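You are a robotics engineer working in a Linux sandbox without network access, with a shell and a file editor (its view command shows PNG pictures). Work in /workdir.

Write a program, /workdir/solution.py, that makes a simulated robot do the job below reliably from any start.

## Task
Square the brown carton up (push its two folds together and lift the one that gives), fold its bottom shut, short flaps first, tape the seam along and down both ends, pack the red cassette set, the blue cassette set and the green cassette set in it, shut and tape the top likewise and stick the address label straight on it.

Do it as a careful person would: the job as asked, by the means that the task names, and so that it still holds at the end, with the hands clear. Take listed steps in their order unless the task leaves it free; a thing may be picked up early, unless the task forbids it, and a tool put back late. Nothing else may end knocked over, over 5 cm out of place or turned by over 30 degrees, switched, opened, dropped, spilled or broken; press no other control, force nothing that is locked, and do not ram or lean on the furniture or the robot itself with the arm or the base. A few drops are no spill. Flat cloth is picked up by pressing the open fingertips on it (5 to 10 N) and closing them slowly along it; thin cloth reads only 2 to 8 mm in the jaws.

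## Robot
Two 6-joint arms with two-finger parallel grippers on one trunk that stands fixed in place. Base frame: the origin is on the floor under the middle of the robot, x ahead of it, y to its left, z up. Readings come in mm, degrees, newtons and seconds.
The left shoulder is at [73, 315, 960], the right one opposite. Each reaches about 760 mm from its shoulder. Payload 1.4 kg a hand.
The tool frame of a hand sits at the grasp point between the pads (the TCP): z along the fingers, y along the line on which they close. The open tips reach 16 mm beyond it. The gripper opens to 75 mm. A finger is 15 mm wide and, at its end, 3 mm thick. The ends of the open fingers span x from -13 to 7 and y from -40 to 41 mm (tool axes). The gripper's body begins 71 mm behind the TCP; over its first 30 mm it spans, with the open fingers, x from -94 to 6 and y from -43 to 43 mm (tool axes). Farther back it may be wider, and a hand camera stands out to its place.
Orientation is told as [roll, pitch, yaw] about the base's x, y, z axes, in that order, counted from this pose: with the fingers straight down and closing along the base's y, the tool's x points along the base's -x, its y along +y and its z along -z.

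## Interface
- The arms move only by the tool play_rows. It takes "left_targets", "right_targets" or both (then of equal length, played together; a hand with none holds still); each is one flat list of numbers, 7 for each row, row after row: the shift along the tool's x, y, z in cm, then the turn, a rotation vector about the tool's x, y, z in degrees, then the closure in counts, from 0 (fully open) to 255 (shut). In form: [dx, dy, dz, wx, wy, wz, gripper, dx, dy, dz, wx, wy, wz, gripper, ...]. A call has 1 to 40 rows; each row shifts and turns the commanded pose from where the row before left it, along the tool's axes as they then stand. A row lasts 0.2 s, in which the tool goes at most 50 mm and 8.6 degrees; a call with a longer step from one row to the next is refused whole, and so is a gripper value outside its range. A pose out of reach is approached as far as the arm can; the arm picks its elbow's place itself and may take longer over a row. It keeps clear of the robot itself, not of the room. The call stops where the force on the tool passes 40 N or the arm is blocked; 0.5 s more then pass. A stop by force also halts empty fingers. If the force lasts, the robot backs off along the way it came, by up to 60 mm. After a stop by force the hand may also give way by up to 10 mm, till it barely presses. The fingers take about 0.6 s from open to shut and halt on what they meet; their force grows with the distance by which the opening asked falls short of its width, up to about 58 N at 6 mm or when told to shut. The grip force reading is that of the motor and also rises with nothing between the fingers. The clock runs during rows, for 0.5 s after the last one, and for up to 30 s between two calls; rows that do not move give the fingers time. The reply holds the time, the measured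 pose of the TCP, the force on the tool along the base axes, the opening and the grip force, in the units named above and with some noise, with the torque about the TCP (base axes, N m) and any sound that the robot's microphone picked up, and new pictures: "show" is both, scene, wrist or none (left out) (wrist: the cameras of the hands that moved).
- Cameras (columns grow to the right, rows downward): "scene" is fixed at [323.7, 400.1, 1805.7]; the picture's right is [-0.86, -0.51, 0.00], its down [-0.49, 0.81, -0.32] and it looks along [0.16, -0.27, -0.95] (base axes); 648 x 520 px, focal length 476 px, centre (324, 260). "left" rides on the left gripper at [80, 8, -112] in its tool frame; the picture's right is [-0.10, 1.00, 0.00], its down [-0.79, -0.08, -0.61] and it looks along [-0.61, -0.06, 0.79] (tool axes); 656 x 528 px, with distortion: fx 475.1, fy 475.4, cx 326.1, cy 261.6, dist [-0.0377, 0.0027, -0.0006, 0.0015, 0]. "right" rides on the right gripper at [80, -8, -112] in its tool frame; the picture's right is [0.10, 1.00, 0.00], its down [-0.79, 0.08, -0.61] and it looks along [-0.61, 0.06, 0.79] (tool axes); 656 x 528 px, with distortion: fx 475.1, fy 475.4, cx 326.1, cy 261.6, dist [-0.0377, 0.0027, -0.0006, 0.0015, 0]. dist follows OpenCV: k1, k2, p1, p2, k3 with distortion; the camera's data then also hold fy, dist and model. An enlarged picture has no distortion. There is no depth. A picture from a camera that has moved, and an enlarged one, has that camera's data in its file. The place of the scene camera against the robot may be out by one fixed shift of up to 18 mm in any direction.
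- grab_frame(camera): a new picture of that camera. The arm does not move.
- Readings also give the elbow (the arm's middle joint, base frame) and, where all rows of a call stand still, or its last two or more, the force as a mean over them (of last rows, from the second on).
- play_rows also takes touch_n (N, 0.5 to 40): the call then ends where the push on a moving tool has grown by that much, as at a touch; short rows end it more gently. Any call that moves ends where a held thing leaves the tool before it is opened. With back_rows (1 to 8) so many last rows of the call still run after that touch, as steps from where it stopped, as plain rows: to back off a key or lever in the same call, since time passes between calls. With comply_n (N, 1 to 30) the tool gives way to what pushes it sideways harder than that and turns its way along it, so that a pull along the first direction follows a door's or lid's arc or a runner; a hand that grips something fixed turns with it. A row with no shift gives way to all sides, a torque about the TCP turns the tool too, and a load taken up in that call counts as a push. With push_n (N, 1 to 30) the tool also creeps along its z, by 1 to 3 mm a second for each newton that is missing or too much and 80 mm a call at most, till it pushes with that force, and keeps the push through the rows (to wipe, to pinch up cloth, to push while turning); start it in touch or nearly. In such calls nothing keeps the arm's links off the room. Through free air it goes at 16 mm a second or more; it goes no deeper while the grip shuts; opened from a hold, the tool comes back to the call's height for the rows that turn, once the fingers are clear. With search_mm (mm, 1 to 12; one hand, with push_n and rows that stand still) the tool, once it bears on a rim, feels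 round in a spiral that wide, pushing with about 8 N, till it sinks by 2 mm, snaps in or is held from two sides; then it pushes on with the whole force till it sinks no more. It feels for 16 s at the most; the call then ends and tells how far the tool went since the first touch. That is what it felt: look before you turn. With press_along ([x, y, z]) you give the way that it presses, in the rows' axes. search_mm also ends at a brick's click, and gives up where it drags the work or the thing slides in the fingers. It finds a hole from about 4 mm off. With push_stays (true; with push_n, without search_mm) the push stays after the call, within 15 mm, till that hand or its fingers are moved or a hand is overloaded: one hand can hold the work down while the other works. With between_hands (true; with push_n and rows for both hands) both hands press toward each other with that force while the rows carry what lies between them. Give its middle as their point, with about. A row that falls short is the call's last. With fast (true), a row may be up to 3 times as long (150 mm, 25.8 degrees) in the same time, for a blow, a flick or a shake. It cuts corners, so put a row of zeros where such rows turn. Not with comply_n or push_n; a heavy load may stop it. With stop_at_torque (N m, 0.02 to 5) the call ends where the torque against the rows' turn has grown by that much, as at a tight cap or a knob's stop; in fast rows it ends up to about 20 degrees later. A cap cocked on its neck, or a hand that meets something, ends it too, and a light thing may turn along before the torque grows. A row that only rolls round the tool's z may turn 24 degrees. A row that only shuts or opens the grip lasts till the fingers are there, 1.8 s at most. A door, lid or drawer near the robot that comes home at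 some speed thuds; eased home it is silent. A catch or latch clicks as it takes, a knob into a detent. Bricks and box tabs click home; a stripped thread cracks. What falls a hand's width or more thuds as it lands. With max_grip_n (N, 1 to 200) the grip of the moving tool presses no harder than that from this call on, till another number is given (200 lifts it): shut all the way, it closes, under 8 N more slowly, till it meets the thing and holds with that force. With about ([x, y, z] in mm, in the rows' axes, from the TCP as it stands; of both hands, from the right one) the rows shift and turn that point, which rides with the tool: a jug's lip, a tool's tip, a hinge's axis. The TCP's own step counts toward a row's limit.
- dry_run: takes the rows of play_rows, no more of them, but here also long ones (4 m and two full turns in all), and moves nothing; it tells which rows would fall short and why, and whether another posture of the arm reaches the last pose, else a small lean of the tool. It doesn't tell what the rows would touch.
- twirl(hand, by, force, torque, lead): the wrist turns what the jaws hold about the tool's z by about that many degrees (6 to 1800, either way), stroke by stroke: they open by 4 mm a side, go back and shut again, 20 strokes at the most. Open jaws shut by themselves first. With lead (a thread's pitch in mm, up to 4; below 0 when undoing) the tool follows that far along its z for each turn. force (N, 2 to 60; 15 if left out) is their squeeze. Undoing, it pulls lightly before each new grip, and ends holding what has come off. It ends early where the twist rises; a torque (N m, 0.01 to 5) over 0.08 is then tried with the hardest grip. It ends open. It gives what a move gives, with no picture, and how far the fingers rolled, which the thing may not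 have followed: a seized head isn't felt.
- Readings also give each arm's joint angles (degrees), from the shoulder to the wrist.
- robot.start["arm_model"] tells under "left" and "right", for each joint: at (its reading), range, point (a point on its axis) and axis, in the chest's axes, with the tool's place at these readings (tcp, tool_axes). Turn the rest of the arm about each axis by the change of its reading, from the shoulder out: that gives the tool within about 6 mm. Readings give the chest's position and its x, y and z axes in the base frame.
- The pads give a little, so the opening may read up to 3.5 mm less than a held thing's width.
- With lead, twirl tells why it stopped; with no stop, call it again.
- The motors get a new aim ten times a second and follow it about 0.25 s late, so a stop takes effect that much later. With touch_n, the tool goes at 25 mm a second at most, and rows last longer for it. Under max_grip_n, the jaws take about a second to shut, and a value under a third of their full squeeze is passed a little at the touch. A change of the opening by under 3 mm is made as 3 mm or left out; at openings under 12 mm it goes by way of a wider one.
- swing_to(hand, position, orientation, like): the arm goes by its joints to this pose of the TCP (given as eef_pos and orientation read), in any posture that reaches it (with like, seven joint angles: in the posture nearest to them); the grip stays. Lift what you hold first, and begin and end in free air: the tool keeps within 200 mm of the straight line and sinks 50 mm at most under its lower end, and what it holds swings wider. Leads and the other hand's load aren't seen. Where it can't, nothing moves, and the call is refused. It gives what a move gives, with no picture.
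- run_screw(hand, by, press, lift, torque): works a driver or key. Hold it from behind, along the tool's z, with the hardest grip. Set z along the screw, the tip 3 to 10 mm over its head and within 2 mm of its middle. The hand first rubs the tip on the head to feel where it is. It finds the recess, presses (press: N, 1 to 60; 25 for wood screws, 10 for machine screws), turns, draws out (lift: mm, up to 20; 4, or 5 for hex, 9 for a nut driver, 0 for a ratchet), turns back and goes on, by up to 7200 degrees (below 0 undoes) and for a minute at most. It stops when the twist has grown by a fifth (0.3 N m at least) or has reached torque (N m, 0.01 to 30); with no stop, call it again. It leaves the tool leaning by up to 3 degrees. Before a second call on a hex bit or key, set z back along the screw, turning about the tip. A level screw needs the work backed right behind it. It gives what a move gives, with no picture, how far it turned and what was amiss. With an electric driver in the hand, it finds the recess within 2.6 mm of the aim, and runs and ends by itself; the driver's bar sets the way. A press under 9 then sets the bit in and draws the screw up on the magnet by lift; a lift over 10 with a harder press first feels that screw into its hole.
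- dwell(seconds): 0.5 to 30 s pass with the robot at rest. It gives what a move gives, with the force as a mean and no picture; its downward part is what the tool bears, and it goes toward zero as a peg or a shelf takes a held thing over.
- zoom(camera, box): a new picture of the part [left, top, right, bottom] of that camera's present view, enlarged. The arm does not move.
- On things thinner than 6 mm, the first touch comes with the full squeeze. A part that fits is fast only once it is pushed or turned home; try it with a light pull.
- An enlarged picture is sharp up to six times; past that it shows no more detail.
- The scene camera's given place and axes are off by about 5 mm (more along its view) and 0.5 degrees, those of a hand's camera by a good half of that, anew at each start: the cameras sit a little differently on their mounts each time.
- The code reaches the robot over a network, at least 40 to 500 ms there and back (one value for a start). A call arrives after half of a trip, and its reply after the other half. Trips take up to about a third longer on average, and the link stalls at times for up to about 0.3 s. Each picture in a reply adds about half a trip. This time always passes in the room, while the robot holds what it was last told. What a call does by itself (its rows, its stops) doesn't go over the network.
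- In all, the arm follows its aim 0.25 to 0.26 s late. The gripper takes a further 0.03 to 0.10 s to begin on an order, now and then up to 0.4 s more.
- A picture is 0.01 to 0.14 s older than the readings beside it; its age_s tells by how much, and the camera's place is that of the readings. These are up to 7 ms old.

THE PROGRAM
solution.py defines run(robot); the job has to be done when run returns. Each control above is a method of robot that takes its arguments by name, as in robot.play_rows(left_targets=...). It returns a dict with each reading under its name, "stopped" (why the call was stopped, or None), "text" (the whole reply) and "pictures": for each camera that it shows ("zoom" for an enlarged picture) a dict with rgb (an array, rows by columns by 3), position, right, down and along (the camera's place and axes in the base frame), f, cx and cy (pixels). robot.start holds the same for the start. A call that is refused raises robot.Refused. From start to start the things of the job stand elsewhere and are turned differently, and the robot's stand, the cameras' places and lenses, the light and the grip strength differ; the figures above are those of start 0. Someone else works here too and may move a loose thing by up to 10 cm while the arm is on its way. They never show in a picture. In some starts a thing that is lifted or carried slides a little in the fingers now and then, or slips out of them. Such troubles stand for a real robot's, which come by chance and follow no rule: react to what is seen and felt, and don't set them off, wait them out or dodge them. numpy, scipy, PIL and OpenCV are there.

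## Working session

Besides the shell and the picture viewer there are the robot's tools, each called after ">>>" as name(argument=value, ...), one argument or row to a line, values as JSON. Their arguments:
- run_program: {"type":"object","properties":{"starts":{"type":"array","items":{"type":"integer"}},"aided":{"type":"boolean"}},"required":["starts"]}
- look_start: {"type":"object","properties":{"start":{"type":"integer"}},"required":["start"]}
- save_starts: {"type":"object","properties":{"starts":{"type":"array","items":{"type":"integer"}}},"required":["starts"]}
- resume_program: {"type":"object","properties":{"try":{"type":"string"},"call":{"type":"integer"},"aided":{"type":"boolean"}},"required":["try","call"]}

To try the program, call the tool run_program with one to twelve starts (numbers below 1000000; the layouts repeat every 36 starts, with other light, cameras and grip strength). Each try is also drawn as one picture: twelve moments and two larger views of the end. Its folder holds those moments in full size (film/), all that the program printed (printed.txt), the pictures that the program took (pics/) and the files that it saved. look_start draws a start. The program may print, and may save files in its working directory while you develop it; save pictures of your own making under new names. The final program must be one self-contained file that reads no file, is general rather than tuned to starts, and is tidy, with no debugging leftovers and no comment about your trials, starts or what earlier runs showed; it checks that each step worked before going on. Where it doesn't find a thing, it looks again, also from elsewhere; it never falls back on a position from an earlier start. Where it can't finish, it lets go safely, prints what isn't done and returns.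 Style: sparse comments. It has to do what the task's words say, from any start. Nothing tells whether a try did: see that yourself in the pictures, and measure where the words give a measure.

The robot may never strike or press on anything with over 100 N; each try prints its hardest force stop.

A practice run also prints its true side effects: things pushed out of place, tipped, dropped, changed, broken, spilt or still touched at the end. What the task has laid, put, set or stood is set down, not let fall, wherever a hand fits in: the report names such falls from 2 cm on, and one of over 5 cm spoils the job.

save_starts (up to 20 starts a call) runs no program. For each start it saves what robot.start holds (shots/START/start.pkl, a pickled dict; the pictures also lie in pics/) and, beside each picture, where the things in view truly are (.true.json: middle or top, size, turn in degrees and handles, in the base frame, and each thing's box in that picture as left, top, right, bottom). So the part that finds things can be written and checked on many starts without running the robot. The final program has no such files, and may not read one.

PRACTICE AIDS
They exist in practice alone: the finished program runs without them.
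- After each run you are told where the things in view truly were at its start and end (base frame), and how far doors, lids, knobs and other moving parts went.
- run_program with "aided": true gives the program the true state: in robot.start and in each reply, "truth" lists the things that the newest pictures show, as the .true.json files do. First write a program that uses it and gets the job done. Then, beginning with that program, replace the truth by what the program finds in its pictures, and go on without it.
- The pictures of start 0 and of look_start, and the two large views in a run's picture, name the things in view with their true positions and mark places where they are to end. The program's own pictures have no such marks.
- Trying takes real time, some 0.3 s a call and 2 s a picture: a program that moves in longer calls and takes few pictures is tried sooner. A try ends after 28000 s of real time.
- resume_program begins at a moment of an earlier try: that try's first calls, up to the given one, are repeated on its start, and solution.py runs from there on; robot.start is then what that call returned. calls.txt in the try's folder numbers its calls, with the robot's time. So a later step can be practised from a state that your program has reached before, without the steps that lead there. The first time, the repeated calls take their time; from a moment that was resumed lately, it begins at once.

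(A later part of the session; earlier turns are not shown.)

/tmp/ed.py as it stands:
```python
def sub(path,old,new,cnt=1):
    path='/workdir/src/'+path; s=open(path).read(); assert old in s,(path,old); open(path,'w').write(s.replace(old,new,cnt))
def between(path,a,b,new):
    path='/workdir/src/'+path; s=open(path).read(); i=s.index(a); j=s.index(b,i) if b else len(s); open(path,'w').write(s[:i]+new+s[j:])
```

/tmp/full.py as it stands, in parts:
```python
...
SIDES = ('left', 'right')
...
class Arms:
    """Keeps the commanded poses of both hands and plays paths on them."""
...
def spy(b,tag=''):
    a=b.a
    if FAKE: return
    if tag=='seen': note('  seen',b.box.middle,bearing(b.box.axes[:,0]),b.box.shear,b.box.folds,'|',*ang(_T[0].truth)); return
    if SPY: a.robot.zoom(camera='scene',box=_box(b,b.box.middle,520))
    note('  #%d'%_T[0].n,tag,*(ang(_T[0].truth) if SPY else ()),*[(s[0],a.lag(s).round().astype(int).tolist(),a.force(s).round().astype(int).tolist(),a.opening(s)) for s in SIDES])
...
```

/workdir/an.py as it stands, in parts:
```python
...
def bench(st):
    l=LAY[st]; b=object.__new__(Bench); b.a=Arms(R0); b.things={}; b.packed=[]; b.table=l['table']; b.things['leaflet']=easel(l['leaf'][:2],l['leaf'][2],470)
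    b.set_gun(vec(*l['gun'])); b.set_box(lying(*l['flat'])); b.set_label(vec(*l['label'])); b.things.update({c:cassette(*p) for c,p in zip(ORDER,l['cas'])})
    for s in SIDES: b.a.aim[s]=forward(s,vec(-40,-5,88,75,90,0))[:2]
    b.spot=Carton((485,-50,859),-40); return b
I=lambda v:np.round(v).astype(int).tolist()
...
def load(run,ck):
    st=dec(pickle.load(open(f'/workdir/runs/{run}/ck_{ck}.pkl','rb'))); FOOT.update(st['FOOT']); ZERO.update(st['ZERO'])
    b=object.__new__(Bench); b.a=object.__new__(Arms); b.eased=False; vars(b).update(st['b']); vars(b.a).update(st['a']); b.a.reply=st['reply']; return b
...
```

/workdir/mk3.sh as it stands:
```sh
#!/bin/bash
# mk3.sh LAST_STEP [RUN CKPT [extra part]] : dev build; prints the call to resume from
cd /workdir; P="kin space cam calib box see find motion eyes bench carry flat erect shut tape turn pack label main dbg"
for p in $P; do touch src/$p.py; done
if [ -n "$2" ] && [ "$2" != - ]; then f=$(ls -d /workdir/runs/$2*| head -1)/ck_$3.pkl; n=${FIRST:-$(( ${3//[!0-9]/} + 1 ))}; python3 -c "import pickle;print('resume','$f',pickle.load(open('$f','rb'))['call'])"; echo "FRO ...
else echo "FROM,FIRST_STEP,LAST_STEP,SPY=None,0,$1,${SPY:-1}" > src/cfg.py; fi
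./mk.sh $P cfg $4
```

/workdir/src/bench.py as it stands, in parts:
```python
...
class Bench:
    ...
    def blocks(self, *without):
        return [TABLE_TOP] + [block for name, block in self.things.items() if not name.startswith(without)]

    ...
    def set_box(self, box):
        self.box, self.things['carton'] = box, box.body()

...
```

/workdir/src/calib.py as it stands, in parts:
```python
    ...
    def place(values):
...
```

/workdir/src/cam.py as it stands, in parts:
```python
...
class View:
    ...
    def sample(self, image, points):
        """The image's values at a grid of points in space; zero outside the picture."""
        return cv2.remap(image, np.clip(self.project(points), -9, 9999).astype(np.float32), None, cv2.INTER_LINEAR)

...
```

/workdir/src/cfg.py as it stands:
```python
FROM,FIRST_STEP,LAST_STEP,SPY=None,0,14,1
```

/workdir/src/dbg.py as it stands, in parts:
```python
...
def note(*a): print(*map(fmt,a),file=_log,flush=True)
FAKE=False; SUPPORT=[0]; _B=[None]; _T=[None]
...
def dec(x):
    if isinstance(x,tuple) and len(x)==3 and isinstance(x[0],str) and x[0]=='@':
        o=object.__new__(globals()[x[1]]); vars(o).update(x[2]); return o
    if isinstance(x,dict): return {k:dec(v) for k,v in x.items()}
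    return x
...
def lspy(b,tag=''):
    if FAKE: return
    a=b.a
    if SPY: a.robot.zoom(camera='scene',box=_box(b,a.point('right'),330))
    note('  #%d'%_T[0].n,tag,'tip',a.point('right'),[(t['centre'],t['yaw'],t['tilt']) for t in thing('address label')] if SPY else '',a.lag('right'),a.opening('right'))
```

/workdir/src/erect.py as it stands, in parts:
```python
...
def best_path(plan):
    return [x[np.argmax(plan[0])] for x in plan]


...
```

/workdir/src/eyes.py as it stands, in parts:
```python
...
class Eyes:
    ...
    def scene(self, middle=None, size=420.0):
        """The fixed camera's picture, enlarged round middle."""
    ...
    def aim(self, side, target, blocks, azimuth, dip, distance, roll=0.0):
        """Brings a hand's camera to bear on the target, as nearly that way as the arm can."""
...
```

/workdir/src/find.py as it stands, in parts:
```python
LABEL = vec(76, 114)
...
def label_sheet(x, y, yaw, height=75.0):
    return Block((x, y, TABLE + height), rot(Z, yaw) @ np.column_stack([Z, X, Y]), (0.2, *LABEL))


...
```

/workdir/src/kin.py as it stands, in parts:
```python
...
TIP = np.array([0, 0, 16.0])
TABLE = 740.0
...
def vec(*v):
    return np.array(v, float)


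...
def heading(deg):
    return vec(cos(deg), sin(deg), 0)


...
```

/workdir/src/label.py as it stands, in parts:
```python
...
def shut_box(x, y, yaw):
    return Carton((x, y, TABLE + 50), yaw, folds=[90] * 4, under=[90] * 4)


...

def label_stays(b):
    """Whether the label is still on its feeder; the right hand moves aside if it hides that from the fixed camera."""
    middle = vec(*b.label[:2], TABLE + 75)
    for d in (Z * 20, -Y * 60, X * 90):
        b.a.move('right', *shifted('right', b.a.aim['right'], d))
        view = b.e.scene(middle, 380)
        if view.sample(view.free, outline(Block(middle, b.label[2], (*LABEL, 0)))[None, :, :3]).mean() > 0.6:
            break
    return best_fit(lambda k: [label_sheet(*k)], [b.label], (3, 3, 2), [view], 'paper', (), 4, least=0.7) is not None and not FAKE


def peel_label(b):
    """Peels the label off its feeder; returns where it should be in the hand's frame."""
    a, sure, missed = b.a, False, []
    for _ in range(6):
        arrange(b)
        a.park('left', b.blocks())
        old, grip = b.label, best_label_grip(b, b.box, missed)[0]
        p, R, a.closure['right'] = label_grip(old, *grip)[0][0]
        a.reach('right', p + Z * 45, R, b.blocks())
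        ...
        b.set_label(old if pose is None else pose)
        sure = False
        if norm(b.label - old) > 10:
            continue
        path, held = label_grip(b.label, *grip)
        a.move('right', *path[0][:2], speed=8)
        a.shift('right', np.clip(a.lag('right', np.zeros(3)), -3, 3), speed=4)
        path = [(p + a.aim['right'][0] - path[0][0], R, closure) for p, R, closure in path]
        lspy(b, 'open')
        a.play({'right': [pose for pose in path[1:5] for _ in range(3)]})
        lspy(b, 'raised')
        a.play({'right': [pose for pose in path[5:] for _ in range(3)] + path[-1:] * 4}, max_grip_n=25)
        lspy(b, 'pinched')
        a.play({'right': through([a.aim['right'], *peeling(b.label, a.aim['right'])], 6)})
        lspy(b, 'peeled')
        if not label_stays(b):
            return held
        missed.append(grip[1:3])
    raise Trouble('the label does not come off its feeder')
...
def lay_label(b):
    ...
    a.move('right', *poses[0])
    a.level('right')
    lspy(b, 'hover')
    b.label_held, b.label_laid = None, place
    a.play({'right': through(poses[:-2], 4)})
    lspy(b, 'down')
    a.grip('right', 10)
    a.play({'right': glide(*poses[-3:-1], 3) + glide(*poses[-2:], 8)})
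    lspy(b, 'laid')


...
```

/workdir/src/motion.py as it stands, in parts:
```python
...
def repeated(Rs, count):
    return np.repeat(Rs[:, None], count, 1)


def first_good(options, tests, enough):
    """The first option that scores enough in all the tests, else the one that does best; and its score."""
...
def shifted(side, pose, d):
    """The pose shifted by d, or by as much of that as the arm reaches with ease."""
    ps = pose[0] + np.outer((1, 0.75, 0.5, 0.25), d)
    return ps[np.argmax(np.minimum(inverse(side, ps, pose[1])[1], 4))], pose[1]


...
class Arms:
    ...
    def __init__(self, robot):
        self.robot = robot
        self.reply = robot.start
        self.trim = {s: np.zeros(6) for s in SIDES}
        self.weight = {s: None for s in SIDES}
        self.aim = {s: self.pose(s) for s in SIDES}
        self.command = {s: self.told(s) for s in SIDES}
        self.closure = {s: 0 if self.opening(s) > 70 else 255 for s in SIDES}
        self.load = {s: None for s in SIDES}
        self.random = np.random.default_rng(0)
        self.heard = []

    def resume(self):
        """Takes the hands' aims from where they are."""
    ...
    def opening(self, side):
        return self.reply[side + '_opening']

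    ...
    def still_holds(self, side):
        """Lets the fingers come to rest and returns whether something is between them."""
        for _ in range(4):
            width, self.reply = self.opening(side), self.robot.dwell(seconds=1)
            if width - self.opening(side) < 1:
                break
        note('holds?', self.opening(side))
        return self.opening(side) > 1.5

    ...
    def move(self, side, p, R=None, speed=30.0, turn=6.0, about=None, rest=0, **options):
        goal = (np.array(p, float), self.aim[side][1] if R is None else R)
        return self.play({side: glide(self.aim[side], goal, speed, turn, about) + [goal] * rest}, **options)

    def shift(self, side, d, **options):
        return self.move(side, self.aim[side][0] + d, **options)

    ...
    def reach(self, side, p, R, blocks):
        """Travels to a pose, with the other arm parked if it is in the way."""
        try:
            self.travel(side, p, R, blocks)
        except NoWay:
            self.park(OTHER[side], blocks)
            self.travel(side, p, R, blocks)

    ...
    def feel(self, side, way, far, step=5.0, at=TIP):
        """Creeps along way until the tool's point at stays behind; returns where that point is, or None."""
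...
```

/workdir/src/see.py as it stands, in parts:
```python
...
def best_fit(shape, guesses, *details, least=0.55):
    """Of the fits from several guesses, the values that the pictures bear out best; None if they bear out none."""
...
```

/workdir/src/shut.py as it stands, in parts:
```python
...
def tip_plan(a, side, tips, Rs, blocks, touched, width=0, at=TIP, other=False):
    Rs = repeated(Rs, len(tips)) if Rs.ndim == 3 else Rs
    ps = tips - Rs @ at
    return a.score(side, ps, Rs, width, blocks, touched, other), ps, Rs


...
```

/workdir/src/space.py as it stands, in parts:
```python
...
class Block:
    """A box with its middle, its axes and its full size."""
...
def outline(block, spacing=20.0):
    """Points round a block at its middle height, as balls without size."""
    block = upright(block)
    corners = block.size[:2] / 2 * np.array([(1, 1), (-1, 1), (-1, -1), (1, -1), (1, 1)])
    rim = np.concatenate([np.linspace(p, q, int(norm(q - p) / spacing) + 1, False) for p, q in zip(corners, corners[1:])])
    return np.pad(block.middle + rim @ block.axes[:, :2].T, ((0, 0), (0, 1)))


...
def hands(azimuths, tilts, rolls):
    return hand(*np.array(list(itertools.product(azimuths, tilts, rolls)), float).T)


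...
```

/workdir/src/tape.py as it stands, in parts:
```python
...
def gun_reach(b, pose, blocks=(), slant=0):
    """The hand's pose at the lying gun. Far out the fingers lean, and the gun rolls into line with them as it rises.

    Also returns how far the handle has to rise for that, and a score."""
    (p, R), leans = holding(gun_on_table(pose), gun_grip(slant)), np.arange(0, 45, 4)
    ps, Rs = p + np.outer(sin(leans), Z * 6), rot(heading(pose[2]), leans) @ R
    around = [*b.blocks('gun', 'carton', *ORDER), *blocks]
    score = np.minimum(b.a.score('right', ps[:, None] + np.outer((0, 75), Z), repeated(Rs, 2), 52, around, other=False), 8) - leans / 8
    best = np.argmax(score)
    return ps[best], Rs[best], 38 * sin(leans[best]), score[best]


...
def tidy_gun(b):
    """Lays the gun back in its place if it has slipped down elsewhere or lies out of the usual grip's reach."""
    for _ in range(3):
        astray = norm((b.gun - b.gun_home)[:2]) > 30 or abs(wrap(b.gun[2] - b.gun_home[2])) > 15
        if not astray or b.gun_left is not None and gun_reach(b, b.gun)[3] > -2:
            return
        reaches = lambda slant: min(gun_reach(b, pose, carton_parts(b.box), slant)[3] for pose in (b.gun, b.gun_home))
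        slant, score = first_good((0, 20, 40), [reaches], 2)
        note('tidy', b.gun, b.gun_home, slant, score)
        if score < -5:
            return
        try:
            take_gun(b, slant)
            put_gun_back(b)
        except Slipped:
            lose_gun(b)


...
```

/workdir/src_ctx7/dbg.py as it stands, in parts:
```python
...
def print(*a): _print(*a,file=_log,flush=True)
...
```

```bash
cd /workdir; cat > /tmp/e1.py <<'E'
from ed import *
sub('tape.py',"""    score = np.minimum(b.a.score('right', ps[:, None] + np.outer((0, 75), Z), repeated(Rs, 2), 52, around, other=False), 8) - leans / 8
""","""    room = b.a.score('right', ps[:, None] + np.outer((0, 75), Z), repeated(Rs, 2), 52, around, other=False)
    score = np.minimum(room, 8) - leans / 8 - 6 * (room < 0)
""")
sub('tape.py',"Also returns how far the handle has to rise for that, and a score.","Also returns how far the handle has to rise for that, and a score, which is under -6 out of reach.")
sub('tape.py',"""        if not astray or b.gun_left is not None and gun_reach(b, b.gun)[3] > -2:
            return
""","""        usual = gun_reach(b, b.gun)[3]
        if usual > -6 and not astray or usual > -2 and b.gun_left is not None:
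            return
""")
sub('tape.py',"first_good((0, 20, 40), [reaches], 2)","first_good((0, 15, -15, 30, -30, 45), [reaches], 2)")
sub('tape.py',"        if score < -5:\n            return\n        try:","        if score < -6:\n            return\n        try:")
sub('motion.py',"        self.heard = []\n\n    def resume","        self.heard, self.sticky = [], False\n\n    def resume")
sub('motion.py','''returns whether something is between them."""''','''returns whether something is between them; a label clings to them unfelt."""''')
sub('motion.py',"return self.opening(side) > 1.5","return self.sticky or self.opening(side) > 1.5")
sub('label.py',"""        lspy(b, 'open')
""","""        lspy(b, 'open')
        a.sticky = True
""")
sub('label.py',"""        lspy(b, 'laid')""" if False else """    lspy(b, 'laid')
""","""    a.sticky = False
    lspy(b, 'laid')
""")
between('label.py',"def label_stays(b):","def peel_label(b):",'''def draw_out(b, label, far):
    """Drags a label that has slid back on its feeder forward again under the fingertips."""
    a, way = b.a, -heading(label[2] + 90) * far
    tips = vec(*label[:2], TABLE + 75) + vec(Z * 30, Z * 5, way + Z * 5, way + Z * 40)
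    leans = hands(range(-30, 61, 30), (5, 20), (0, -45, 45))
    score, ps, Rs = best_path(tip_plan(a, 'right', tips, leans, b.blocks('feeder'), [b.things['feeder']]))
    note('draw out', far, score)
    a.closure['right'] = 255
    a.reach('right', ps[0], Rs[0], b.blocks())
    a.move('right', ps[1], speed=8)
    a.feel('right', -Z, 20, 3)
    lspy(b, 'on')
    a.shift('right', way, speed=3)
    lspy(b, 'drawn')
    a.shift('right', Z * 40)


def label_stays(b):
    """Whether the label is still on its feeder; the right hand moves aside if it hides that from the fixed camera."""
    middle, back = vec(*b.label[:2], TABLE + 75), heading(b.label[2] + 90)
    for d in (Z * 20, -Y * 60, X * 90):
        b.a.move('right', *shifted('right', b.a.aim['right'], d))
        view = b.e.scene(middle, 380)
        if view.sample(view.free, outline(Block(middle, b.label[2], (*LABEL, 0)))[None, :, :3]).mean() > 0.6:
            break
    pose = best_fit(lambda k: [label_sheet(*k)], b.label + np.outer((0, 12, 24), back), (3, 3, 2), [view], 'paper', (), 4, least=0.7)
    note('stays?', b.label, pose, SUPPORT[0])
    if pose is None or FAKE:
        return False
    b.a.sticky = False
    if (pose - b.label) @ back > 9:
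        draw_out(b, pose, (pose - b.label) @ back)
    return True


''')
E
python3 /tmp/e1.py; grep -n "def between" -A8 ed.py; grep -n "def best_fit" -A14 src/see.py; grep -n "def peel_label" src/label.py; grep -n "^def vec" -A3 src/kin.py
cat > t_ls.py <<'E'
from an import *
import glob,re,cv2,sys
def views(run):
    with open(f'runs/{run}/views.pkl','rb') as f:
        while True:
            try: yield pickle.load(f)
            except EOFError: return
def one(run):
    log=open(f'runs/{run}/log.txt').read()
    ns=[int(x) for x in re.findall(r'#(\d+) peeled',log)]
    if not ns: return run,None
    b=load(run,12); lab=re.findall(r'^label \[.*?\] \[(.*?)\]',log,re.M); label=vec(*map(float,lab[-1].split())); out=[]
    for d in views(run):
        if d['source']=='scene' and ns[-1]<d['n']<=ns[-1]+6:
            v=object.__new__(View); vars(v).update(d); v.rgb=cv2.imdecode(d['rgb'],1); v.masks={}
            e=object.__new__(Eyes); vars(e).update(dec(pickle.load(open(f'runs/{run}/ck_12.pkl','rb')))['e']); e.place(v)
            back=heading(label[2]+90); r=[]
            for off in (0,12,24):
                best_fit(lambda k:[label_sheet(*k)],[label+back*off],(3,3,2),[v],'paper',(),4,least=0.7); r.append(round(float(SUPPORT[0]),2))
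            out.append(r)
    return run,out
from multiprocessing import Pool
with Pool(4) as p:
    for r in p.imap(one,[os.path.basename(x) for x in sorted(glob.glob('runs/09[35]_*')) if os.path.exists(x+'/ck_12.pkl')]) if (os:=__import__('os')) else 0: print(r)
E
./mk3.sh 14 -; OMP_NUM_THREADS=1 timeout 200 python3 t_ls.py 2>&1 | tail -30
```

```text
3:def between(path,a,b,new):
4-    path='/workdir/src/'+path; s=open(path).read(); i=s.index(a); j=s.index(b,i) if b else len(s); open(path,'w').write(s[:i]+new+s[j:])
124:def best_fit(shape, guesses, *details, least=0.55):
125-    """Of the fits from several guesses, the values that the pictures bear out best; None if they bear out none."""
126-    values, best = None, least
127-    for guess in guesses:
128-        found, support, _ = fit(shape, guess, *details)
129-        if support > best:
130-            values, best = found, support
131-        if best > 0.85:
132-            break
133-    SUPPORT[0] = best * 100
134-    return values
130:def peel_label(b):
30:def vec(*v):
31-    return np.array(v, float)
32-
33-
('093_start145', [[70.0, 70.0, 70.0]])
('093_start146', [[70.0, 70.0, 70.0]])
('093_start147', [[70.0, 70.0, 70.0]])
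('093_start148', [[70.0, 70.0, 70.0]])
('093_start149', [[70.0, 70.0, 70.0]])
('093_start151', [[70.0, 70.0, 70.0]])
('093_start152', [[70.0, 70.0, 70.0]])
('093_start153', [[70.0, 70.0, 70.0]])
('093_start154', [[70.0, 70.0, 70.0], [70.0, 70.0, 70.0]])
('093_start155', [[70.0, 70.0, 70.0], [70.0, 70.0, 70.0]])
('095_start156', [[70.0, 70.0, 70.0]])
('095_start157', [[70.0, 70.0, 70.0]])
('095_start159', [[70.0, 70.0, 70.0]])
('095_start160', [[70.0, 70.0, 70.0]])
('095_start161', [[70.0, 70.0, 70.0]])
('095_start162', [[70.0, 70.0, 70.0], [70.0, 70.0, 70.0], [70.0, 70.0, 70.0]])
('095_start163', [[70.0, 70.0, 70.0]])
('095_start164', [[70.0, 70.0, 70.0]])
('095_start167', [[70.0, 70.0, 70.0]])
```

```bash
cd /workdir; cat > src/xf.py <<'E'
import sys
_work0=Arms.work; _N=[0]
class Enough(BaseException): pass
def _work(self,paths,**o):
    if sys._getframe(1).f_code.co_name!='fold_short' or FAKE: return _work0(self,paths,**o)
    b=_B[0]; _N[0]+=(b.box.under.max()<45)
    if _N[0]==4: raise Enough
    if _N[0] in (2,3) and b.box.under.max()<45:
        cuts=(0,1,3,5,7,10,13,17) if _N[0]==2 else (0,4,8,17)
        for i,j in zip(cuts,cuts[1:]):
            _work0(self,{s:p[i:j] for s,p in paths.items()},**o); spy(b,'fold%d'%j)
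            for s in SIDES: self.robot.grab_frame(camera=s)
    else: _work0(self,paths,**o)
Arms.work=_work
_run0=run
def run(robot):
    try: _run0(robot)
    except Enough: note('ENOUGH')
E
./mk3.sh 14 - '' xf; tail -5 solution.py; cat mk.sh; grep -c "_work0" solution.py; cp solution.py /tmp/full.py; (SOL=/tmp/full.py OMP_NUM_THREADS=1 timeout 280 python3 fake.py 2 2>&1 | tail -3)
```

```text
def run(robot):
    try: _run0(robot)
    except Enough: note('ENOUGH')


#!/bin/bash
cd /workdir; for f in "$@"; do cat src/$f.py; echo; echo; done > solution.py; python3 -m py_compile solution.py
4
DONE

2 ok 64s cpu 790s sim 0 !!
```

```bash
cd /workdir; cat > t_d.py <<'E'
from an import *
class A(Arms):
    def play(s,paths,**o):
        s.aim.update({k:p[-1][:2] for k,p in paths.items()}); print('   play',{k:(len(p),I(p[-1][0]+p[-1][1]@TIP)) for k,p in paths.items()}); s.reply=dict(s.reply,stopped=None)
    def pose(s,side): return s.aim[side] if hasattr(s,'aim') else Arms.pose(s,side)
    def follow(s,side,path,**o): return s.play({side:path})
import an; an.FAKE=True
for st in (2,1,0,30):
    b=bench(st); b.a.__class__=A; b.set_box(shut_box(450,-30,-40)); print(b.label)
    draw_out(b,b.label+heading(b.label[2]+90)*24,24)
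E
timeout 100 python3 t_d.py 2>&1 | grep -v "(2, " | tail -30
```

```text
[ 293.  -287.8  -76.5]
draw out 24 15.0
   play {'right': (10, [316, -282, 845])}
   play {'right': (4, [316, -282, 820])}
   play {'right': (8, [293, -288, 799])}
[ 446.7 -554.6  -78. ]
draw out 24 15.0
   play {'right': (10, [470, -550, 845])}
   play {'right': (4, [470, -550, 820])}
   play {'right': (8, [447, -555, 799])}
[ 452.9 -281.2  -89.9]
draw out 24 15.0
   play {'right': (11, [477, -281, 845])}
   play {'right': (4, [477, -281, 820])}
   play {'right': (9, [453, -281, 799])}
[ 278. -269.  -93.]
draw out 24 15.0
   play {'right': (10, [302, -270, 845])}
   play {'right': (4, [302, -270, 820])}
   play {'right': (8, [278, -269, 799])}
```

>>> run_program(
  starts=[188,182,181,180],
  aided=true,
)

```text
start 188: the program ran to its end; ended at 1424 s after 855 calls; force stops 3, the hardest at 62 N; side effects: none; picture: runs/100_start188/film.png
truly, at the start (base frame, mm): brown carton middle [465.0, 146.0, 742.0], turned -150.0 degrees; cassette set middle [276.0, 320.0, 776.0], turned -85.0 degrees; brown carton inside top [444.0, 182.0, 813.0], turned -150.0 degrees; cassette set middle [501.0, 380.0, 776.0], turned 121.0 degrees; cassette set middle [346.0, 448.0, 776.0], turned -25.0 degrees; address label middle [339.0, -298.0, 815.0], turned -114.0 degrees; brown carton right wall middle [317.0, 60.0, 744.0], turned to 2.0 degrees (shut 90.0, open 0.0); brown carton back wall middle [344.0, 76.0, 751.0], turned to 178.0 degrees (shut 90.0, open 0.0); brown carton right top flap middle [358.0, -9.0, 744.0], turned to -0.0 degrees (shut 90.0, open 0.0); brown carton back top flap middle [386.0, 3.0, 751.0], turned to 0.0 degrees (shut 90.0, open 0.0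); brown carton right bottom flap middle [278.0, 130.0, 744.0], turned to -0.0 degrees (shut 90.0, open 0.0); brown carton back bottom flap middle [302.0, 148.0, 751.0], turned to 0.0 degrees (shut 90.0, open 0.0); brown carton front bottom flap middle [423.0, 218.0, 742.0], turned to 0.0 degrees (shut 90.0, open 0.0); brown carton left bottom flap middle [451.0, 230.0, 748.0], turned to 0.0 degrees (shut 90.0, open 0.0); brown carton front top flap middle [507.0, 73.0, 742.0], turned to 0.0 degrees (shut 90.0, open 0.0); brown carton left wall middle [491.0, 161.0, 748.0], turned to 2.0 degrees (shut 90.0, open 0.0)
truly, at the end (base frame, mm): brown carton middle [517.0, 113.0, 790.0], turned -32.0 degrees; address label middle [469.0, 26.0, 840.0], turned -122.0 degrees; brown carton left top flap middle [424.0, 87.0, 834.0], turned to 89.9 degrees (shut 90.0, open 0.0); brown carton back top flap middle [462.0, 21.0, 838.0], turned to 90.2 degrees (shut 90.0, open 0.0); brown carton left wall middle [393.0, 106.0, 790.0], turned to 89.1 degrees (shut 90.0, open 0.0); brown carton front top flap middle [498.0, 83.0, 838.0], turned to 90.2 degrees (shut 90.0, open 0.0); brown carton back wall middle [443.0, -10.0, 790.0], turned to 90.9 degrees (shut 90.0, open 0.0); brown carton right top flap middle [536.0, 16.0, 834.0], turned to 89.9 degrees (shut 90.0, open 0.0); brown carton back bottom flap middle [462.0, 21.0, 742.0], turned to 90.0 degrees (shut 90.0, open 0.0); label feeder middle [363.0, -309.0, 777.0], turned -114.0 degrees; brown carton right wall middle [566.0, -2.0, 790.0], turned to 89.1 degrees (shut 90.0, open 0.0)
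truly, parts that move: brown carton right wall turns from 90 (shut) to 0 (open) degrees: 2 at the start, 2 to 118.6 on the way, 89.1 at the end; brown carton back wall turns from 90 (shut) to 0 (open) degrees: 178 at the start, 61.4 to 178 on the way, 90.9 at the end; brown carton right top flap turns from 90 (shut) to 0 (open) degrees: -0 at the start, -0.1 to 98.5 on the way, 89.9 at the end; brown carton back top flap turns from 90 (shut) to 0 (open) degrees: 0 at the start, -0.9 to 90.4 on the way, 90.2 at the end; brown carton right bottom flap turns from 90 (shut) to 0 (open) degrees: -0 at the start, -1.6 to 103.2 on the way, 89.7 at the end; brown carton back bottom flap turns from 90 (shut) to 0 (open) degrees: 0 at the start, -15.7 to 90.3 on the way, 90 at the end; brown carton front bottom flap turns from 90 (shut) to 0 (open) degrees: 0 at the start, -1.9 to 90.3 on the way, 90 at the end; brown carton left bottom flap turns from 90 (shut) to 0 (open) degrees: 0 at the start, 0 to 98.3 on the way, 89.7 at the end

start 182: the program ran to its end; ended at 1068 s after 566 calls; force stops 1, the hardest at 47 N; side effects: none; picture: runs/100_start182/film.png
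truly, at the start (base frame, mm): brown carton middle [332.0, 62.0, 742.0], turned -83.0 degrees; cassette set middle [292.0, 254.0, 776.0], turned -165.0 degrees; brown carton inside top [290.0, 57.0, 814.0], turned -83.0 degrees; cassette set middle [414.0, 362.0, 776.0], turned 10.0 degrees; cassette set middle [336.0, 498.0, 776.0], turned -124.0 degrees; address label middle [283.0, -289.0, 815.0], turned -77.0 degrees; brown carton front bottom flap middle [248.0, 52.0, 742.0], turned to 0.0 degrees (shut 90.0, open 0.0); brown carton left bottom flap middle [249.0, 83.0, 748.0], turned to 0.0 degrees (shut 90.0, open 0.0); brown carton left wall middle [328.0, 92.0, 748.0], turned to 2.0 degrees (shut 90.0, open 0.0); brown carton back bottom flap middle [264.0, -87.0, 750.0], turned to 0.0 degrees (shut 90.0, open 0.0); brown carton back wall middle [348.0, -77.0, 750.0], turned to 178.0 degrees (shut 90.0, open 0.0); brown carton left top flap middle [408.0, 101.0, 748.0], turned to 0.0 degrees (shut 90.0, open 0.0); brown carton front top flap middle [415.0, 72.0, 742.0], turned to 0.0 degrees (shut 90.0, open 0.0); brown carton back top flap middle [431.0, -67.0, 750.0], turned to 0.0 degrees (shut 90.0, open 0.0); label feeder middle [308.0, -283.0, 777.0], turned -77.0 degrees
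truly, at the end (base frame, mm): brown carton middle [474.0, 78.0, 859.0], turned 160.0 degrees; cassette set middle [398.0, 461.0, 776.0], turned -120.0 degrees; brown carton inside top [449.0, 11.0, 901.0], turned 160.0 degrees; cassette set middle [235.0, 461.0, 776.0], turned 91.0 degrees; cassette set middle [336.0, 498.0, 776.0], turned -124.0 degrees; address label middle [283.0, -289.0, 815.0], turned -77.0 degrees; brown carton right bottom flap middle [353.0, 46.0, 939.0], turned to -1.3 degrees (shut 90.0, open 0.0); brown carton left bottom flap middle [536.0, -22.0, 937.0], turned to 15.8 degrees (shut 90.0, open 0.0); brown carton back bottom flap middle [425.0, -58.0, 943.0], turned to -0.6 degrees (shut 90.0, open 0.0); brown carton right wall middle [354.0, 46.0, 859.0], turned to 90.7 degrees (shut 90.0, open 0.0); brown carton left wall middle [545.0, -25.0, 859.0], turned to 90.7 degrees (shut 90.0, open 0.0); brown carton front bottom flap middle [474.0, 78.0, 943.0], turned to 0.7 degrees (shut 90.0, open 0.0); brown carton back wall middle [425.0, -58.0, 859.0], turned to 89.3 degrees (shut 90.0, open 0.0); brown carton right top flap middle [353.0, 46.0, 779.0], turned to -1.5 degrees (shut 90.0, open 0.0); brown carton left top flap middle [546.0, -26.0, 779.0], turned to -1.1 degrees (shut 90.0, open 0.0); brown carton back top flap middle [425.0, -59.0, 775.0], turned to -3.2 degrees (shut 90.0, open 0.0)
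truly, parts that move: brown carton front bottom flap turns from 90 (shut) to 0 (open) degrees: 0 at the start, -5.7 to 3.4 on the way, 0.7 at the end; brown carton left bottom flap turns from 90 (shut) to 0 (open) degrees: 0 at the start, 0 to 60.4 on the way, 15.8 at the end; brown carton left wall turns from 90 (shut) to 0 (open) degrees: 2 at the start, 2 to 120.5 on the way, 90.7 at the end; brown carton back bottom flap turns from 90 (shut) to 0 (open) degrees: 0 at the start, -16 to 10.9 on the way, -0.6 at the end; brown carton back wall turns from 90 (shut) to 0 (open) degrees: 178 at the start, 59.5 to 178 on the way, 89.3 at the end; brown carton left top flap turns from 90 (shut) to 0 (open) degrees: 0 at the start, -1.1 to 1.1 on the way, -1.1 at the end; brown carton front top flap turns from 90 (shut) to 0 (open) degrees: 0 at the start, -1 to 11.1 on the way, 6 at the end; brown carton back top flap turns from 90 (shut) to 0 (open) degrees: 0 at the start, -11 to 5.2 on the way, -3.2 at the end

start 181: the program ran to its end; ended at 454 s after 253 calls; force stops 1, the hardest at 40 N; side effects: none; picture: runs/100_start181/film.png
truly, at the start (base frame, mm): brown carton middle [506.0, -178.0, 742.0], turned -76.0 degrees; cassette set middle [363.0, -212.0, 776.0], turned -79.0 degrees; brown carton inside top [465.0, -188.0, 813.0], turned -76.0 degrees; cassette set middle [665.0, 12.0, 776.0], turned 102.0 degrees; cassette set middle [513.0, 108.0, 776.0], turned -135.0 degrees; address label middle [439.0, -554.0, 815.0], turned -78.0 degrees; brown carton back bottom flap middle [458.0, -334.0, 751.0], turned to 0.0 degrees (shut 90.0, open 0.0); brown carton front bottom flap middle [424.0, -198.0, 742.0], turned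 to 0.0 degrees (shut 90.0, open 0.0); brown carton left bottom flap middle [421.0, -168.0, 748.0], turned to 0.0 degrees (shut 90.0, open 0.0); brown carton back wall middle [539.0, -314.0, 751.0], turned to 178.0 degrees (shut 90.0, open 0.0); label feeder middle [464.0, -549.0, 777.0], turned -78.0 degrees; brown carton left wall middle [499.0, -149.0, 748.0], turned to 2.0 degrees (shut 90.0, open 0.0); brown carton back top flap middle [621.0, -294.0, 751.0], turned to 0.0 degrees (shut 90.0, open 0.0); brown carton front top flap middle [587.0, -158.0, 742.0], turned to 0.0 degrees (shut 90.0, open 0.0); brown carton left top flap middle [576.0, -130.0, 748.0], turned to 0.0 degrees (shut 90.0, open 0.0)
truly, at the end (base frame, mm): brown carton middle [506.0, -178.0, 742.0], turned -76.0 degrees; cassette set middle [444.0, 400.0, 776.0], turned 90.0 degrees; brown carton inside top [465.0, -188.0, 813.0], turned -76.0 degrees; cassette set middle [567.0, 440.0, 776.0], turned -180.0 degrees; cassette set middle [365.0, 399.0, 776.0], turned -90.0 degrees; address label middle [439.0, -554.0, 815.0], turned -78.0 degrees; label feeder middle [464.0, -549.0, 777.0], turned -78.0 degrees; brown carton back bottom flap middle [458.0, -334.0, 751.0], turned to 0.0 degrees (shut 90.0, open 0.0)
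truly, parts that move: brown carton back bottom flap turns from 90 (shut) to 0 (open) degrees: 0 at the start, 0 to 0 on the way, 0 at the end; brown carton front bottom flap turns from 90 (shut) to 0 (open) degrees: 0 at the start, 0 to 0 on the way, 0 at the end; brown carton left bottom flap turns from 90 (shut) to 0 (open) degrees: 0 at the start, 0 to 0 on the way, 0 at the end; brown carton back wall turns from 90 (shut) to 0 (open) degrees: 178 at the start, 178 to 178 on the way, 178 at the end; brown carton left wall turns from 90 (shut) to 0 (open) degrees: 2 at the start, 2 to 2 on the way, 2 at the end; brown carton back top flap turns from 90 (shut) to 0 (open) degrees: 0 at the start, 0 to 0 on the way, 0 at the end; brown carton front top flap turns from 90 (shut) to 0 (open) degrees: 0 at the start, 0 to 0 on the way, 0 at the end; brown carton left top flap turns from 90 (shut) to 0 (open) degrees: 0 at the start, 0 to 0 on the way, 0 at the end

start 180: the program ran to its end; ended at 1385 s after 777 calls; force stops 1, the hardest at 42 N; side effects: none; picture: runs/100_start180/film.png
truly, at the start (base frame, mm): brown carton middle [515.0, 100.0, 742.0], turned -90.0 degrees; cassette set middle [440.0, 303.0, 776.0], turned 75.0 degrees; brown carton inside top [473.0, 100.0, 813.0], turned -90.0 degrees; cassette set middle [551.0, 343.0, 776.0], turned -7.0 degrees; cassette set middle [500.0, 453.0, 776.0], turned -170.0 degrees; address label middle [455.0, -280.0, 815.0], turned -90.0 degrees; brown carton back bottom flap middle [431.0, -40.0, 751.0], turned to 0.0 degrees (shut 90.0, open 0.0); brown carton right bottom flap middle [435.0, -70.0, 744.0], turned to -0.0 degrees (shut 90.0, open 0.0); brown carton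 front bottom flap middle [431.0, 100.0, 742.0], turned to 0.0 degrees (shut 90.0, open 0.0); brown carton left bottom flap middle [435.0, 130.0, 748.0], turned to 0.0 degrees (shut 90.0, open 0.0); brown carton back wall middle [515.0, -40.0, 751.0], turned to 178.0 degrees (shut 90.0, open 0.0); brown carton left wall middle [515.0, 130.0, 748.0], turned to 2.0 degrees (shut 90.0, open 0.0); label feeder middle [481.0, -280.0, 777.0], turned -90.0 degrees; brown carton back top flap middle [599.0, -40.0, 751.0], turned to 0.0 degrees (shut 90.0, open 0.0); brown carton front top flap middle [599.0, 100.0, 742.0], turned to 0.0 degrees (shut 90.0, open 0.0); brown carton left top flap middle [595.0, 130.0, 748.0], turned to 0.0 degrees (shut 90.0, open 0.0)
truly, at the end (base frame, mm): brown carton middle [532.0, 8.0, 790.0], turned -42.0 degrees; address label middle [473.0, -70.0, 840.0], turned -133.0 degrees; brown carton left top flap middle [437.0, -1.0, 834.0], turned to 89.9 degrees (shut 90.0, open 0.0); brown carton back top flap middle [462.0, -74.0, 838.0], turned to 90.2 degrees (shut 90.0, open 0.0); brown carton left wall middle [410.0, 22.0, 790.0], turned to 88.6 degrees (shut 90.0, open 0.0); brown carton front top flap middle [508.0, -18.0, 838.0], turned to 90.2 degrees (shut 90.0, open 0.0); brown carton back wall middle [438.0, -100.0, 790.0], turned to 91.4 degrees (shut 90.0, open 0.0); brown carton right top flap middle [534.0, -91.0, 834.0], turned to 89.9 degrees (shut 90.0, open 0.0); brown carton left bottom flap middle [437.0, -1.0, 745.0], turned to 89.7 degrees (shut 90.0, open 0.0); brown carton right wall middle [561.0, -114.0, 790.0], turned to 88.6 degrees (shut 90.0, open 0.0); label feeder middle [481.0, -280.0, 777.0], turned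 -90.0 degrees
truly, parts that move: brown carton back bottom flap turns from 90 (shut) to 0 (open) degrees: 0 at the start, -15.6 to 90.3 on the way, 90 at the end; brown carton right bottom flap turns from 90 (shut) to 0 (open) degrees: -0 at the start, -0.1 to 100.1 on the way, 89.7 at the end; brown carton front bottom flap turns from 90 (shut) to 0 (open) degrees: 0 at the start, -0.9 to 90.3 on the way, 90 at the end; brown carton left bottom flap turns from 90 (shut) to 0 (open) degrees: 0 at the start, 0 to 98.3 on the way, 89.7 at the end; brown carton back wall turns from 90 (shut) to 0 (open) degrees: 178 at the start, 59.3 to 178 on the way, 91.4 at the end; brown carton left wall turns from 90 (shut) to 0 (open) degrees: 2 at the start, 2 to 120.7 on the way, 88.6 at the end; brown carton back top flap turns from 90 (shut) to 0 (open) degrees: 0 at the start, -0.5 to 90.3 on the way, 90.2 at the end; brown carton front top flap turns from 90 (shut) to 0 (open) degrees: 0 at the start, -2.4 to 90.3 on the way, 90.2 at the end
```

```bash
cd /workdir; echo ==182; sed -n '/>> 6/,$p' runs/100_start182/log.txt | cut -c1-230 | head -64; echo ==181; sed -n '/>> 2/,$p' runs/100_start181/log.txt | cut -c1-220 | tail -30
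```

```text
==182
>> 6 fold the bottom shut
straddle 7.8 [[-0.59 -0.   -0.81] [-0.    1.    0.  ] [ 0.81  0.   -0.59]]
resync right [ 0.  -1.5  1.7 -2.4 -0.5 -0.1]
moved? [0.1 1.3 1.8 0. ] 89.2 1860
right [  4.  -18.8  44. ] left [-72.7   3.1  29.6]
right [ -1.2 -18.8  42.3] left [-72.9   3.9  29.2]
  #310 straddled W 82.9 Bb:-2 Fb:-1 Lb:23 Rb:2 Bt:1 ([475.  -9. 859.]) ((164.0 90)) (l (1 -2 0) (-1 -1 1) 74.9) (r (-7 -5 -4) (3 2 1) 74.9)
first 6.2 [-86.6  72.6 104. ] [[-0.24 -0.01 -0.97] [-0.    1.   -0.01] [ 0.97 -0.   -0.24]] 75.0 dip 0.0
resync left [ 0.2  1.8 -0.7 -1.5  0.4  0.2]
  #322 first W 82.9 Bb:-2 Fb:-1 Lb:23 Rb:2 Bt:1 ([474.   -9.5 859. ]) ((163.0 90)) (l (-2 2 -1) (0 -2 -1) 0.0) (r (-7 -4 -4) (-1 -1 0) 74.9)
second 9.0 [-61.4 -96.4 102.9] [[ 0.   -0.87 -0.5 ] [-1.   -0.    0.  ] [-0.    0.5  -0.87]]
resync right [ 0.1  1.8 -1.5  4.8  1.8  0.4]
  #326 second W 82.6 Bb:2 Fb:-1 Lb:23 Rb:3 Bt:-11 Ft:11 ([508.5  42.5 858. ]) ((147.0 90)) (l (-2 2 0) (0 0 -1) 0.0) (r (-9 -3 -4) (-3 -3 18) 0.0)
resync right [-0.7 -1.7  1.5 -2.3 -2.2 -0.6]
  lift -0.4 (41.5 41.5 41.4 41.7 39.8 58.6 37.2 34.4 58.6 37.2 34.4 74.8 89.3 88.9)
  seen [517.5  41.6 859. ] -33.8 82.5 [48.1 71.1 -2.1  0.5] | W 82.8 Bb:1 Fb:-1 Lb:23 Rb:3 Bt:-2 ([508.5  40.5 859. ]) ((146.0 90))
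square 4.3 82.5 140.0 (left right) [455.  10. -20.]
moved? [ 0.22 -0.04  0.18  0.25] 71.9 1350
REACH , approached as far as the arm can: row 2 (row 2: the arm would meet the other arm; short by 10.0 mm and 0.0 degrees) right_eef_pos: [486.4, -41.8, 971.8] right
STOP 668.4 out of reach
  #348 pinched W 82.8 Bb:1 Fb:-1 Lb:23 Rb:3 Bt:-2 Lt:1 ([508.5  40.5 859. ]) ((146.0 90)) (l (0 0 0) (0 -1 0) 37.9) (r (0 0 0) (1 2 1) 37.9)
REACH , approached as far as the arm can: row 1 (row 1: the arm would meet the other arm; short by 35.0 mm and 0.0 degrees) right_eef_pos: [488.0, -41.6, 964.1] right
STOP 671.5 out of reach
  #350 sheared W 82.7 Fb:-2 Lb:23 Rb:3 Bt:-2 Ft:1 Lt:1 ([507.5  40.  860.5]) ((146.0 89)) (l (0 0 0) (-1 -1 1) 2.4) (r (0 0 0) (1 3 1) 2.6)
REACH , approached as far as the arm can: row 1 (row 1: the arm would meet the other arm; short by 17.0 mm and 2.0 degrees) right_eef_pos: [480.7, -49.4, 959.2] right
STOP 673.0 out of reach
resync right [-0.4 -3.7  6.3 -6.1 -1.7  0.6]
  lift -0.8 (45.7 89.7)
  seen [464.3 -24.2 859. ] -39.7 82.3 [50.9 67.9 -2.5  0.3] | W 82.4 Fb:-1 Lb:23 Rb:3 Bt:2 ([454.5 -25.  859. ]) ((140.0 90))
square 7.6 82.3 147.7 (left right) [455.  10. -20.]
moved? [ 0.33  0.62  0.41 -0.31] 61.3 1240
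  #368 pinched W 84.6 Fb:-1 Lb:23 Rb:3 Bt:1 Ft:1 Lt:1 ([455.  -27.5 859.5]) ((140.0 90)) (l (-7 7 -18) (-1 1 6) 2.6) (r (3 -1 2) (1 0 0) 2.9)
  #371 sheared W 91.3 Lb:15 Bt:2 Lt:-1 ([444.5   8.  859. ]) ((160.0 90)) (l (-6 5 -19) (3 -1 5) 2.6) (r (3 -1 3) (1 1 0) 2.9)
  lift 1.2 (81.1)
  seen [451.6   8.7 859. ] -14.3 88.2 [49.6 68.7 -0.1 -0.8] | W 88.5 Lb:15 Bt:1 ([442.   7. 859.]) ((165.0 90))
straddle 3.2 [[-0.59  0.   -0.81] [ 0.    1.    0.  ] [ 0.81  0.   -0.59]]
resync left [-0.1 -1.4  1.2 -1.7  0.7 -0.7]
moved? [ 3.9  1.5 -0.8  0.1] 53.3 1840
  #390 fold1 W 88.5 Lb:15 Bt:1 Lt:-1 ([442.   7. 859.]) ((165.0 90)) (l (1 -1 -3) (0 0 0) 74.6) (r (3 -3 1) (0 0 0) 74.9)
  #394 fold3 W 88.4 Lb:27 Rb:6 Bt:1 Lt:-1 ([442.5   6.5 859. ]) ((166.0 90)) (l (5 -3 -1) (-3 0 0) 74.6) (r (-10 -5 -6) (-2 -1 2) 74.9)
  #398 fold5 W 86.8 Lb:38 Rb:11 Bt:1 Lt:-1 ([446.    2.5 859. ]) ((168.0 90)) (l (7 -4 2) (-3 0 1) 74.6) (r (-9 -2 2) (3 0 -2) 74.9)
  #402 fold7 W 84.7 Fb:-2 Lb:46 Rb:14 Bt:1 Lt:-1 ([451.    0.5 859. ]) ((170.0 90)) (l (10 -4 5) (-4 1 2) 74.6) (r (-16 -2 -2) (6 1 4) 74.9)
  #406 fold10 W 84.4 Fb:-4 Lb:56 Rb:9 ([459.5  -0.5 859. ]) ((170.0 90)) (l (12 -6 9) (-8 3 0) 74.6) (r (-21 -1 -5) (6 -1 4) 74.9)
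  #410 fold13 W 84.3 Fb:-1 Lb:29 Rb:3 Bt:1 ([475.5  -6.5 859. ]) ((170.0 90)) (l (7 0 -1) (-4 2 4) 74.6) (r (-25 1 -7) (2 -2 3) 74.9)
  #414 fold17 W 83.4 Fb:-1 Lb:29 Rb:-4 Bt:2 ([481.   -8.5 859. ]) ((170.0 90)) (l (-4 4 -8) (-3 2 4) 74.6) (r (1 -1 -3) (0 -2 1) 74.9)
right [ -3.1 -24.3  41.7] left [-65.2  -0.1  38. ]
right [ -1.9 -24.   39.7] left [-65.2  -0.1  38. ]
  #418 straddled W 83.4 Fb:-1 Lb:29 Rb:-4 Bt:2 ([481.   -8.5 859. ]) ((170.0 90)) (l (-4 4 -8) (-2 1 4) 74.6) (r (2 -1 -1) (-1 -2 -1) 74.9)
first 5.8 [-85.8  72.1 104. ] [[-0.24 -0.   -0.97] [ 0.    1.   -0.  ] [ 0.97 -0.   -0.24]] 70.0 dip 0.0
  #428 first W 83.4 Fb:-1 Lb:29 Bt:1 ([477.   -9.5 859. ]) ((169.0 90)) (l (0 0 0) (0 1 1) 0.0) (r (1 0 2) (1 1 0) 74.9)
second 9.0 [-62.2 -95.1 103.5] [[-0.5  -0.75 -0.43] [-0.87  0.43  0.25] [-0.    0.5  -0.87]]
resync right [-0.2  0.1  1.8  0.8  2.4  0.3]
STOP 804.3 stopped in row 15 (right hand): the force on the tool passed its limit at 47 N (the readings are from after the stop); the commanded pose is now the measured one
TROUBLE Blocked('a hand is held up at its work') shut fold_long _work work
resync right [-1.4  0.1  4.9 -2.9 -3.3 -0.7]
  lift -1.1 (16.3 20.1 15.8 14.5 15.2 56.6 41.1 27.3 51.3 38.2 38.3 54.0 41.1 38.3 71.7 39.4 41.0 74.8)
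  seen [511.6  65.9 859. ] -22.1 79.6 [26.7  2.7 -3.8  3.4] | W 80.0 Bb:2 Fb:-3 Lb:30 Bt:-6 Ft:7 ([502.  65. 859.]) ((157.0 90))
square 3.5 79.6 140.0 (left right) [455.  10. -20.]
resync right [-0.   1.  -2.5  1.   0.6 -0.2]
moved? [-0.26  0.83  0.4   0.31] 87.0 1380
  #459 pinched W 80.1 Bb:3 Fb:-3 Lb:29 Bt:-5 Ft:5 ([501.5  63.5 860. ]) ((157.0 89)) (l (-2 4 3) (1 1 3) 2.9) (r (-1 1 1) (0 -1 0) 2.9)
  #462 sheared W 91.7 Bb:-1 Fb:1 Lb:16 Rb:-2 Bt:-3 Ft:5 Rt:-2 ([443.    4.5 861.5]) ((159.0 88)) (l (0 4 3) (1 -1 2) 2.9) (r (0 4 -1) (2 2 -1) 2.9)
  lift 0.1 (78.9)
  seen [450.6   1.7 859. ] -20.7 90.5 [24.4 -1.1  0.9 -1.4] | W 90.8 Fb:1 Lb:16 Rb:-2 Bt:-3 Rt:-2 ([441.   1. 859.]) ((159.0 90))
==181
>> 2 make room
  seen [ 524.9 -246.3  746.4] -75.7 2.3 [0. 0. 0. 0.] | W 2.0  ([ 522.5 -246.   746.5]) ((-76.0 0))
bring [ 507.7 -178.5  -75.7] [500. -40. -82.] False 13
clear green (green blue red) 313 313 74
pick green 0 [ 0. 56.  0.] [ 0.  0. 26.] [ 0.  0. -1.] 7.8 [364.5 400. ]
put [-1.   0.5 -2.6] 36.2 15.1
clear blue (blue red) 313 178 30
pick blue 1 [-22.   67.    8.8] [ 0.  0. 26.] [-0.77  0.   -0.64] 7.1 [564.5 440. ]
put [-1.8 -0.5 -3.3] 36.2 15.4
clear red (red) 313 71 1
pick red 1 [ 0. 56.  0.] [ 0.  0. 26.] [-0.62  0.   -0.79] 13.0 [444.5 400. ]
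STOP 276.2 stopped in row 6 (left hand): the force on the tool passed its limit at 40 N (the readings are from after the stop); the commanded pose is now the measured one
put [ 0. -0. -0.] 36.8 0.1
TROUBLE Trouble('the place for the red cassette set is not free') make_room bring_carton clear_away move_cassette
  seen [ 523.8 -245.6  746.3] -76.1 2.1 [0. 0. 0. 0.] | W 2.0  ([ 522.5 -246.   746.5]) ((-76.0 0))
  seen [ 523.2 -244.9  746.6] -76.4 2.4 [0. 0. 0. 0.] | W 2.0  ([ 522.5 -246.   746.5]) ((-76.0 0))
bring [ 506.7 -176.9  -76.4] [500. -40. -82.] False 13
clear red (red) 313 71 1
pick red 1 [ 0. 56.  0.] [ 0.  0. 26.] [-0.62  0.   -0.79] 11.9 [444.5 400. ]
TROUBLE Trouble('the red cassette set is not to be seen') make_room bring_carton clear_away move_cassette pick_cassette stays_put seek_cassette search
  seen [ 524.5 -245.5  746.1] -76.2 2 [0. 0. 0. 0.] | W 2.0  ([ 522.5 -246.   746.5]) ((-76.0 0))
  seen [ 525.2 -245.8  746.1] -76.0 2 [0. 0. 0. 0.] | W 2.0  ([ 522.5 -246.   746.5]) ((-76.0 0))
bring [ 508.3 -177.9  -76. ] [500. -40. -82.] False 13
clear red (red) 313 71 1
pick red 1 [ 0. 56.  0.] [ 0.  0. 26.] [-0.62  0.   -0.79] 11.9 [444.5 400. ]
TROUBLE Trouble('the red cassette set is not to be seen') make_room bring_carton clear_away move_cassette pick_cassette stays_put seek_cassette search
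GAVE UP the red cassette set is not to be seen
```

```bash
cd /workdir; echo ==188; sed -n '/>> 6/,/>> 7/p' runs/100_start188/log.txt | cut -c1-230 | head -30; grep -h -E "STOP|TROUBLE" runs/100_start18[08]/log.txt | cut -c1-200; grep -h "^spot" runs/100_*/log.txt
```

```text
==188
>> 6 fold the bottom shut
straddle 9.2 [[-0.59  0.   -0.81] [ 0.    1.   -0.  ] [ 0.81 -0.   -0.59]]
moved? [-0.1 -1.2 -0.3  0.3] 92.6 1880
right [  3.7 -19.7  42.9] left [-58.4   0.8  42. ]
right [  1.3 -20.   41.1] left [-58.4   0.8  42. ]
right [ -1.9 -20.3  41.3] left [-58.7   0.8  41.7]
  #413 straddled W 87.2 Bb:-2 Lb:98 Rb:103 Bt:2 Ft:1 ([462.  33. 859.]) ((156.0 90)) (l (-12 6 -14) (0 0 4) 74.8) (r (-8 -2 -3) (3 0 2) 75.0)
first 5.8 [-80.3  73.5 104. ] [[-0.24 -0.03 -0.97] [-0.    1.   -0.03] [ 0.97 -0.01 -0.24]] 70.0 dip 0.0
  #423 first W 87.2 Bb:-2 Fb:69 Lb:89 Rb:87 ([462.5  33.5 859. ]) ((155.0 90)) (l (-1 -1 -7) (-1 0 4) 2.9) (r (-1 0 2) (1 1 0) 74.8)
second 9.0 [-61.7 -96.8 102.8] [[-0.5  -0.75 -0.43] [-0.87  0.43  0.25] [-0.    0.5  -0.87]]
  #426 second W 88.3 Bb:86 Fb:47 Lb:89 Rb:90 Ft:3 ([465.5  37.  859. ]) ((156.0 90)) (l (-3 -3 -6) (0 -1 3) 2.7) (r (-6 -8 -10) (1 0 5) 0.0)
  lift 1.8 (85.9 85.9 70.3 69.3 55.1)
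  seen [469.8  35.9 859. ] -24.6 89.0 [84.6 87.9 39.5 47.7] | W 88.8 Bb:47 Fb:39 Lb:87 Rb:88 Bt:1 Ft:1 ([465.   34.5 859. ]) ((155.0 90))
== checkpoint 6 call 438 t 706.6 cpu 145.2
>> 7 tape the bottom
STOP 1254.2 stopped in row 6 (right hand): the force on the tool passed its limit at 42 N (the readings are from after the stop); the commanded pose is now the measured one
STOP 293.8 stopped in row 2 (left hand): the force on the tool passed its limit at 62 N (the readings are from after the stop); the commanded pose is now the measured one
STOP 376.8 stopped in row 23 (right hand): the force on the tool passed its limit at 40 N (the readings are from after the stop); the commanded pose is now the measured one
STOP 378.3 stopped in row 4 (right hand): the force on the tool passed its limit at 62 N (the readings are from after the stop); the commanded pose is now the measured one
STOP 550.5 out of reach
spot 8 [485. -10. -35.]
spot 8 [485. -50. -40.]
spot 8 [485. -50. -40.]
spot 8 [455.  10. -20.]
spot 7.8 [470.  30. -25.]
spot 8 [485.  50. -30.]
```

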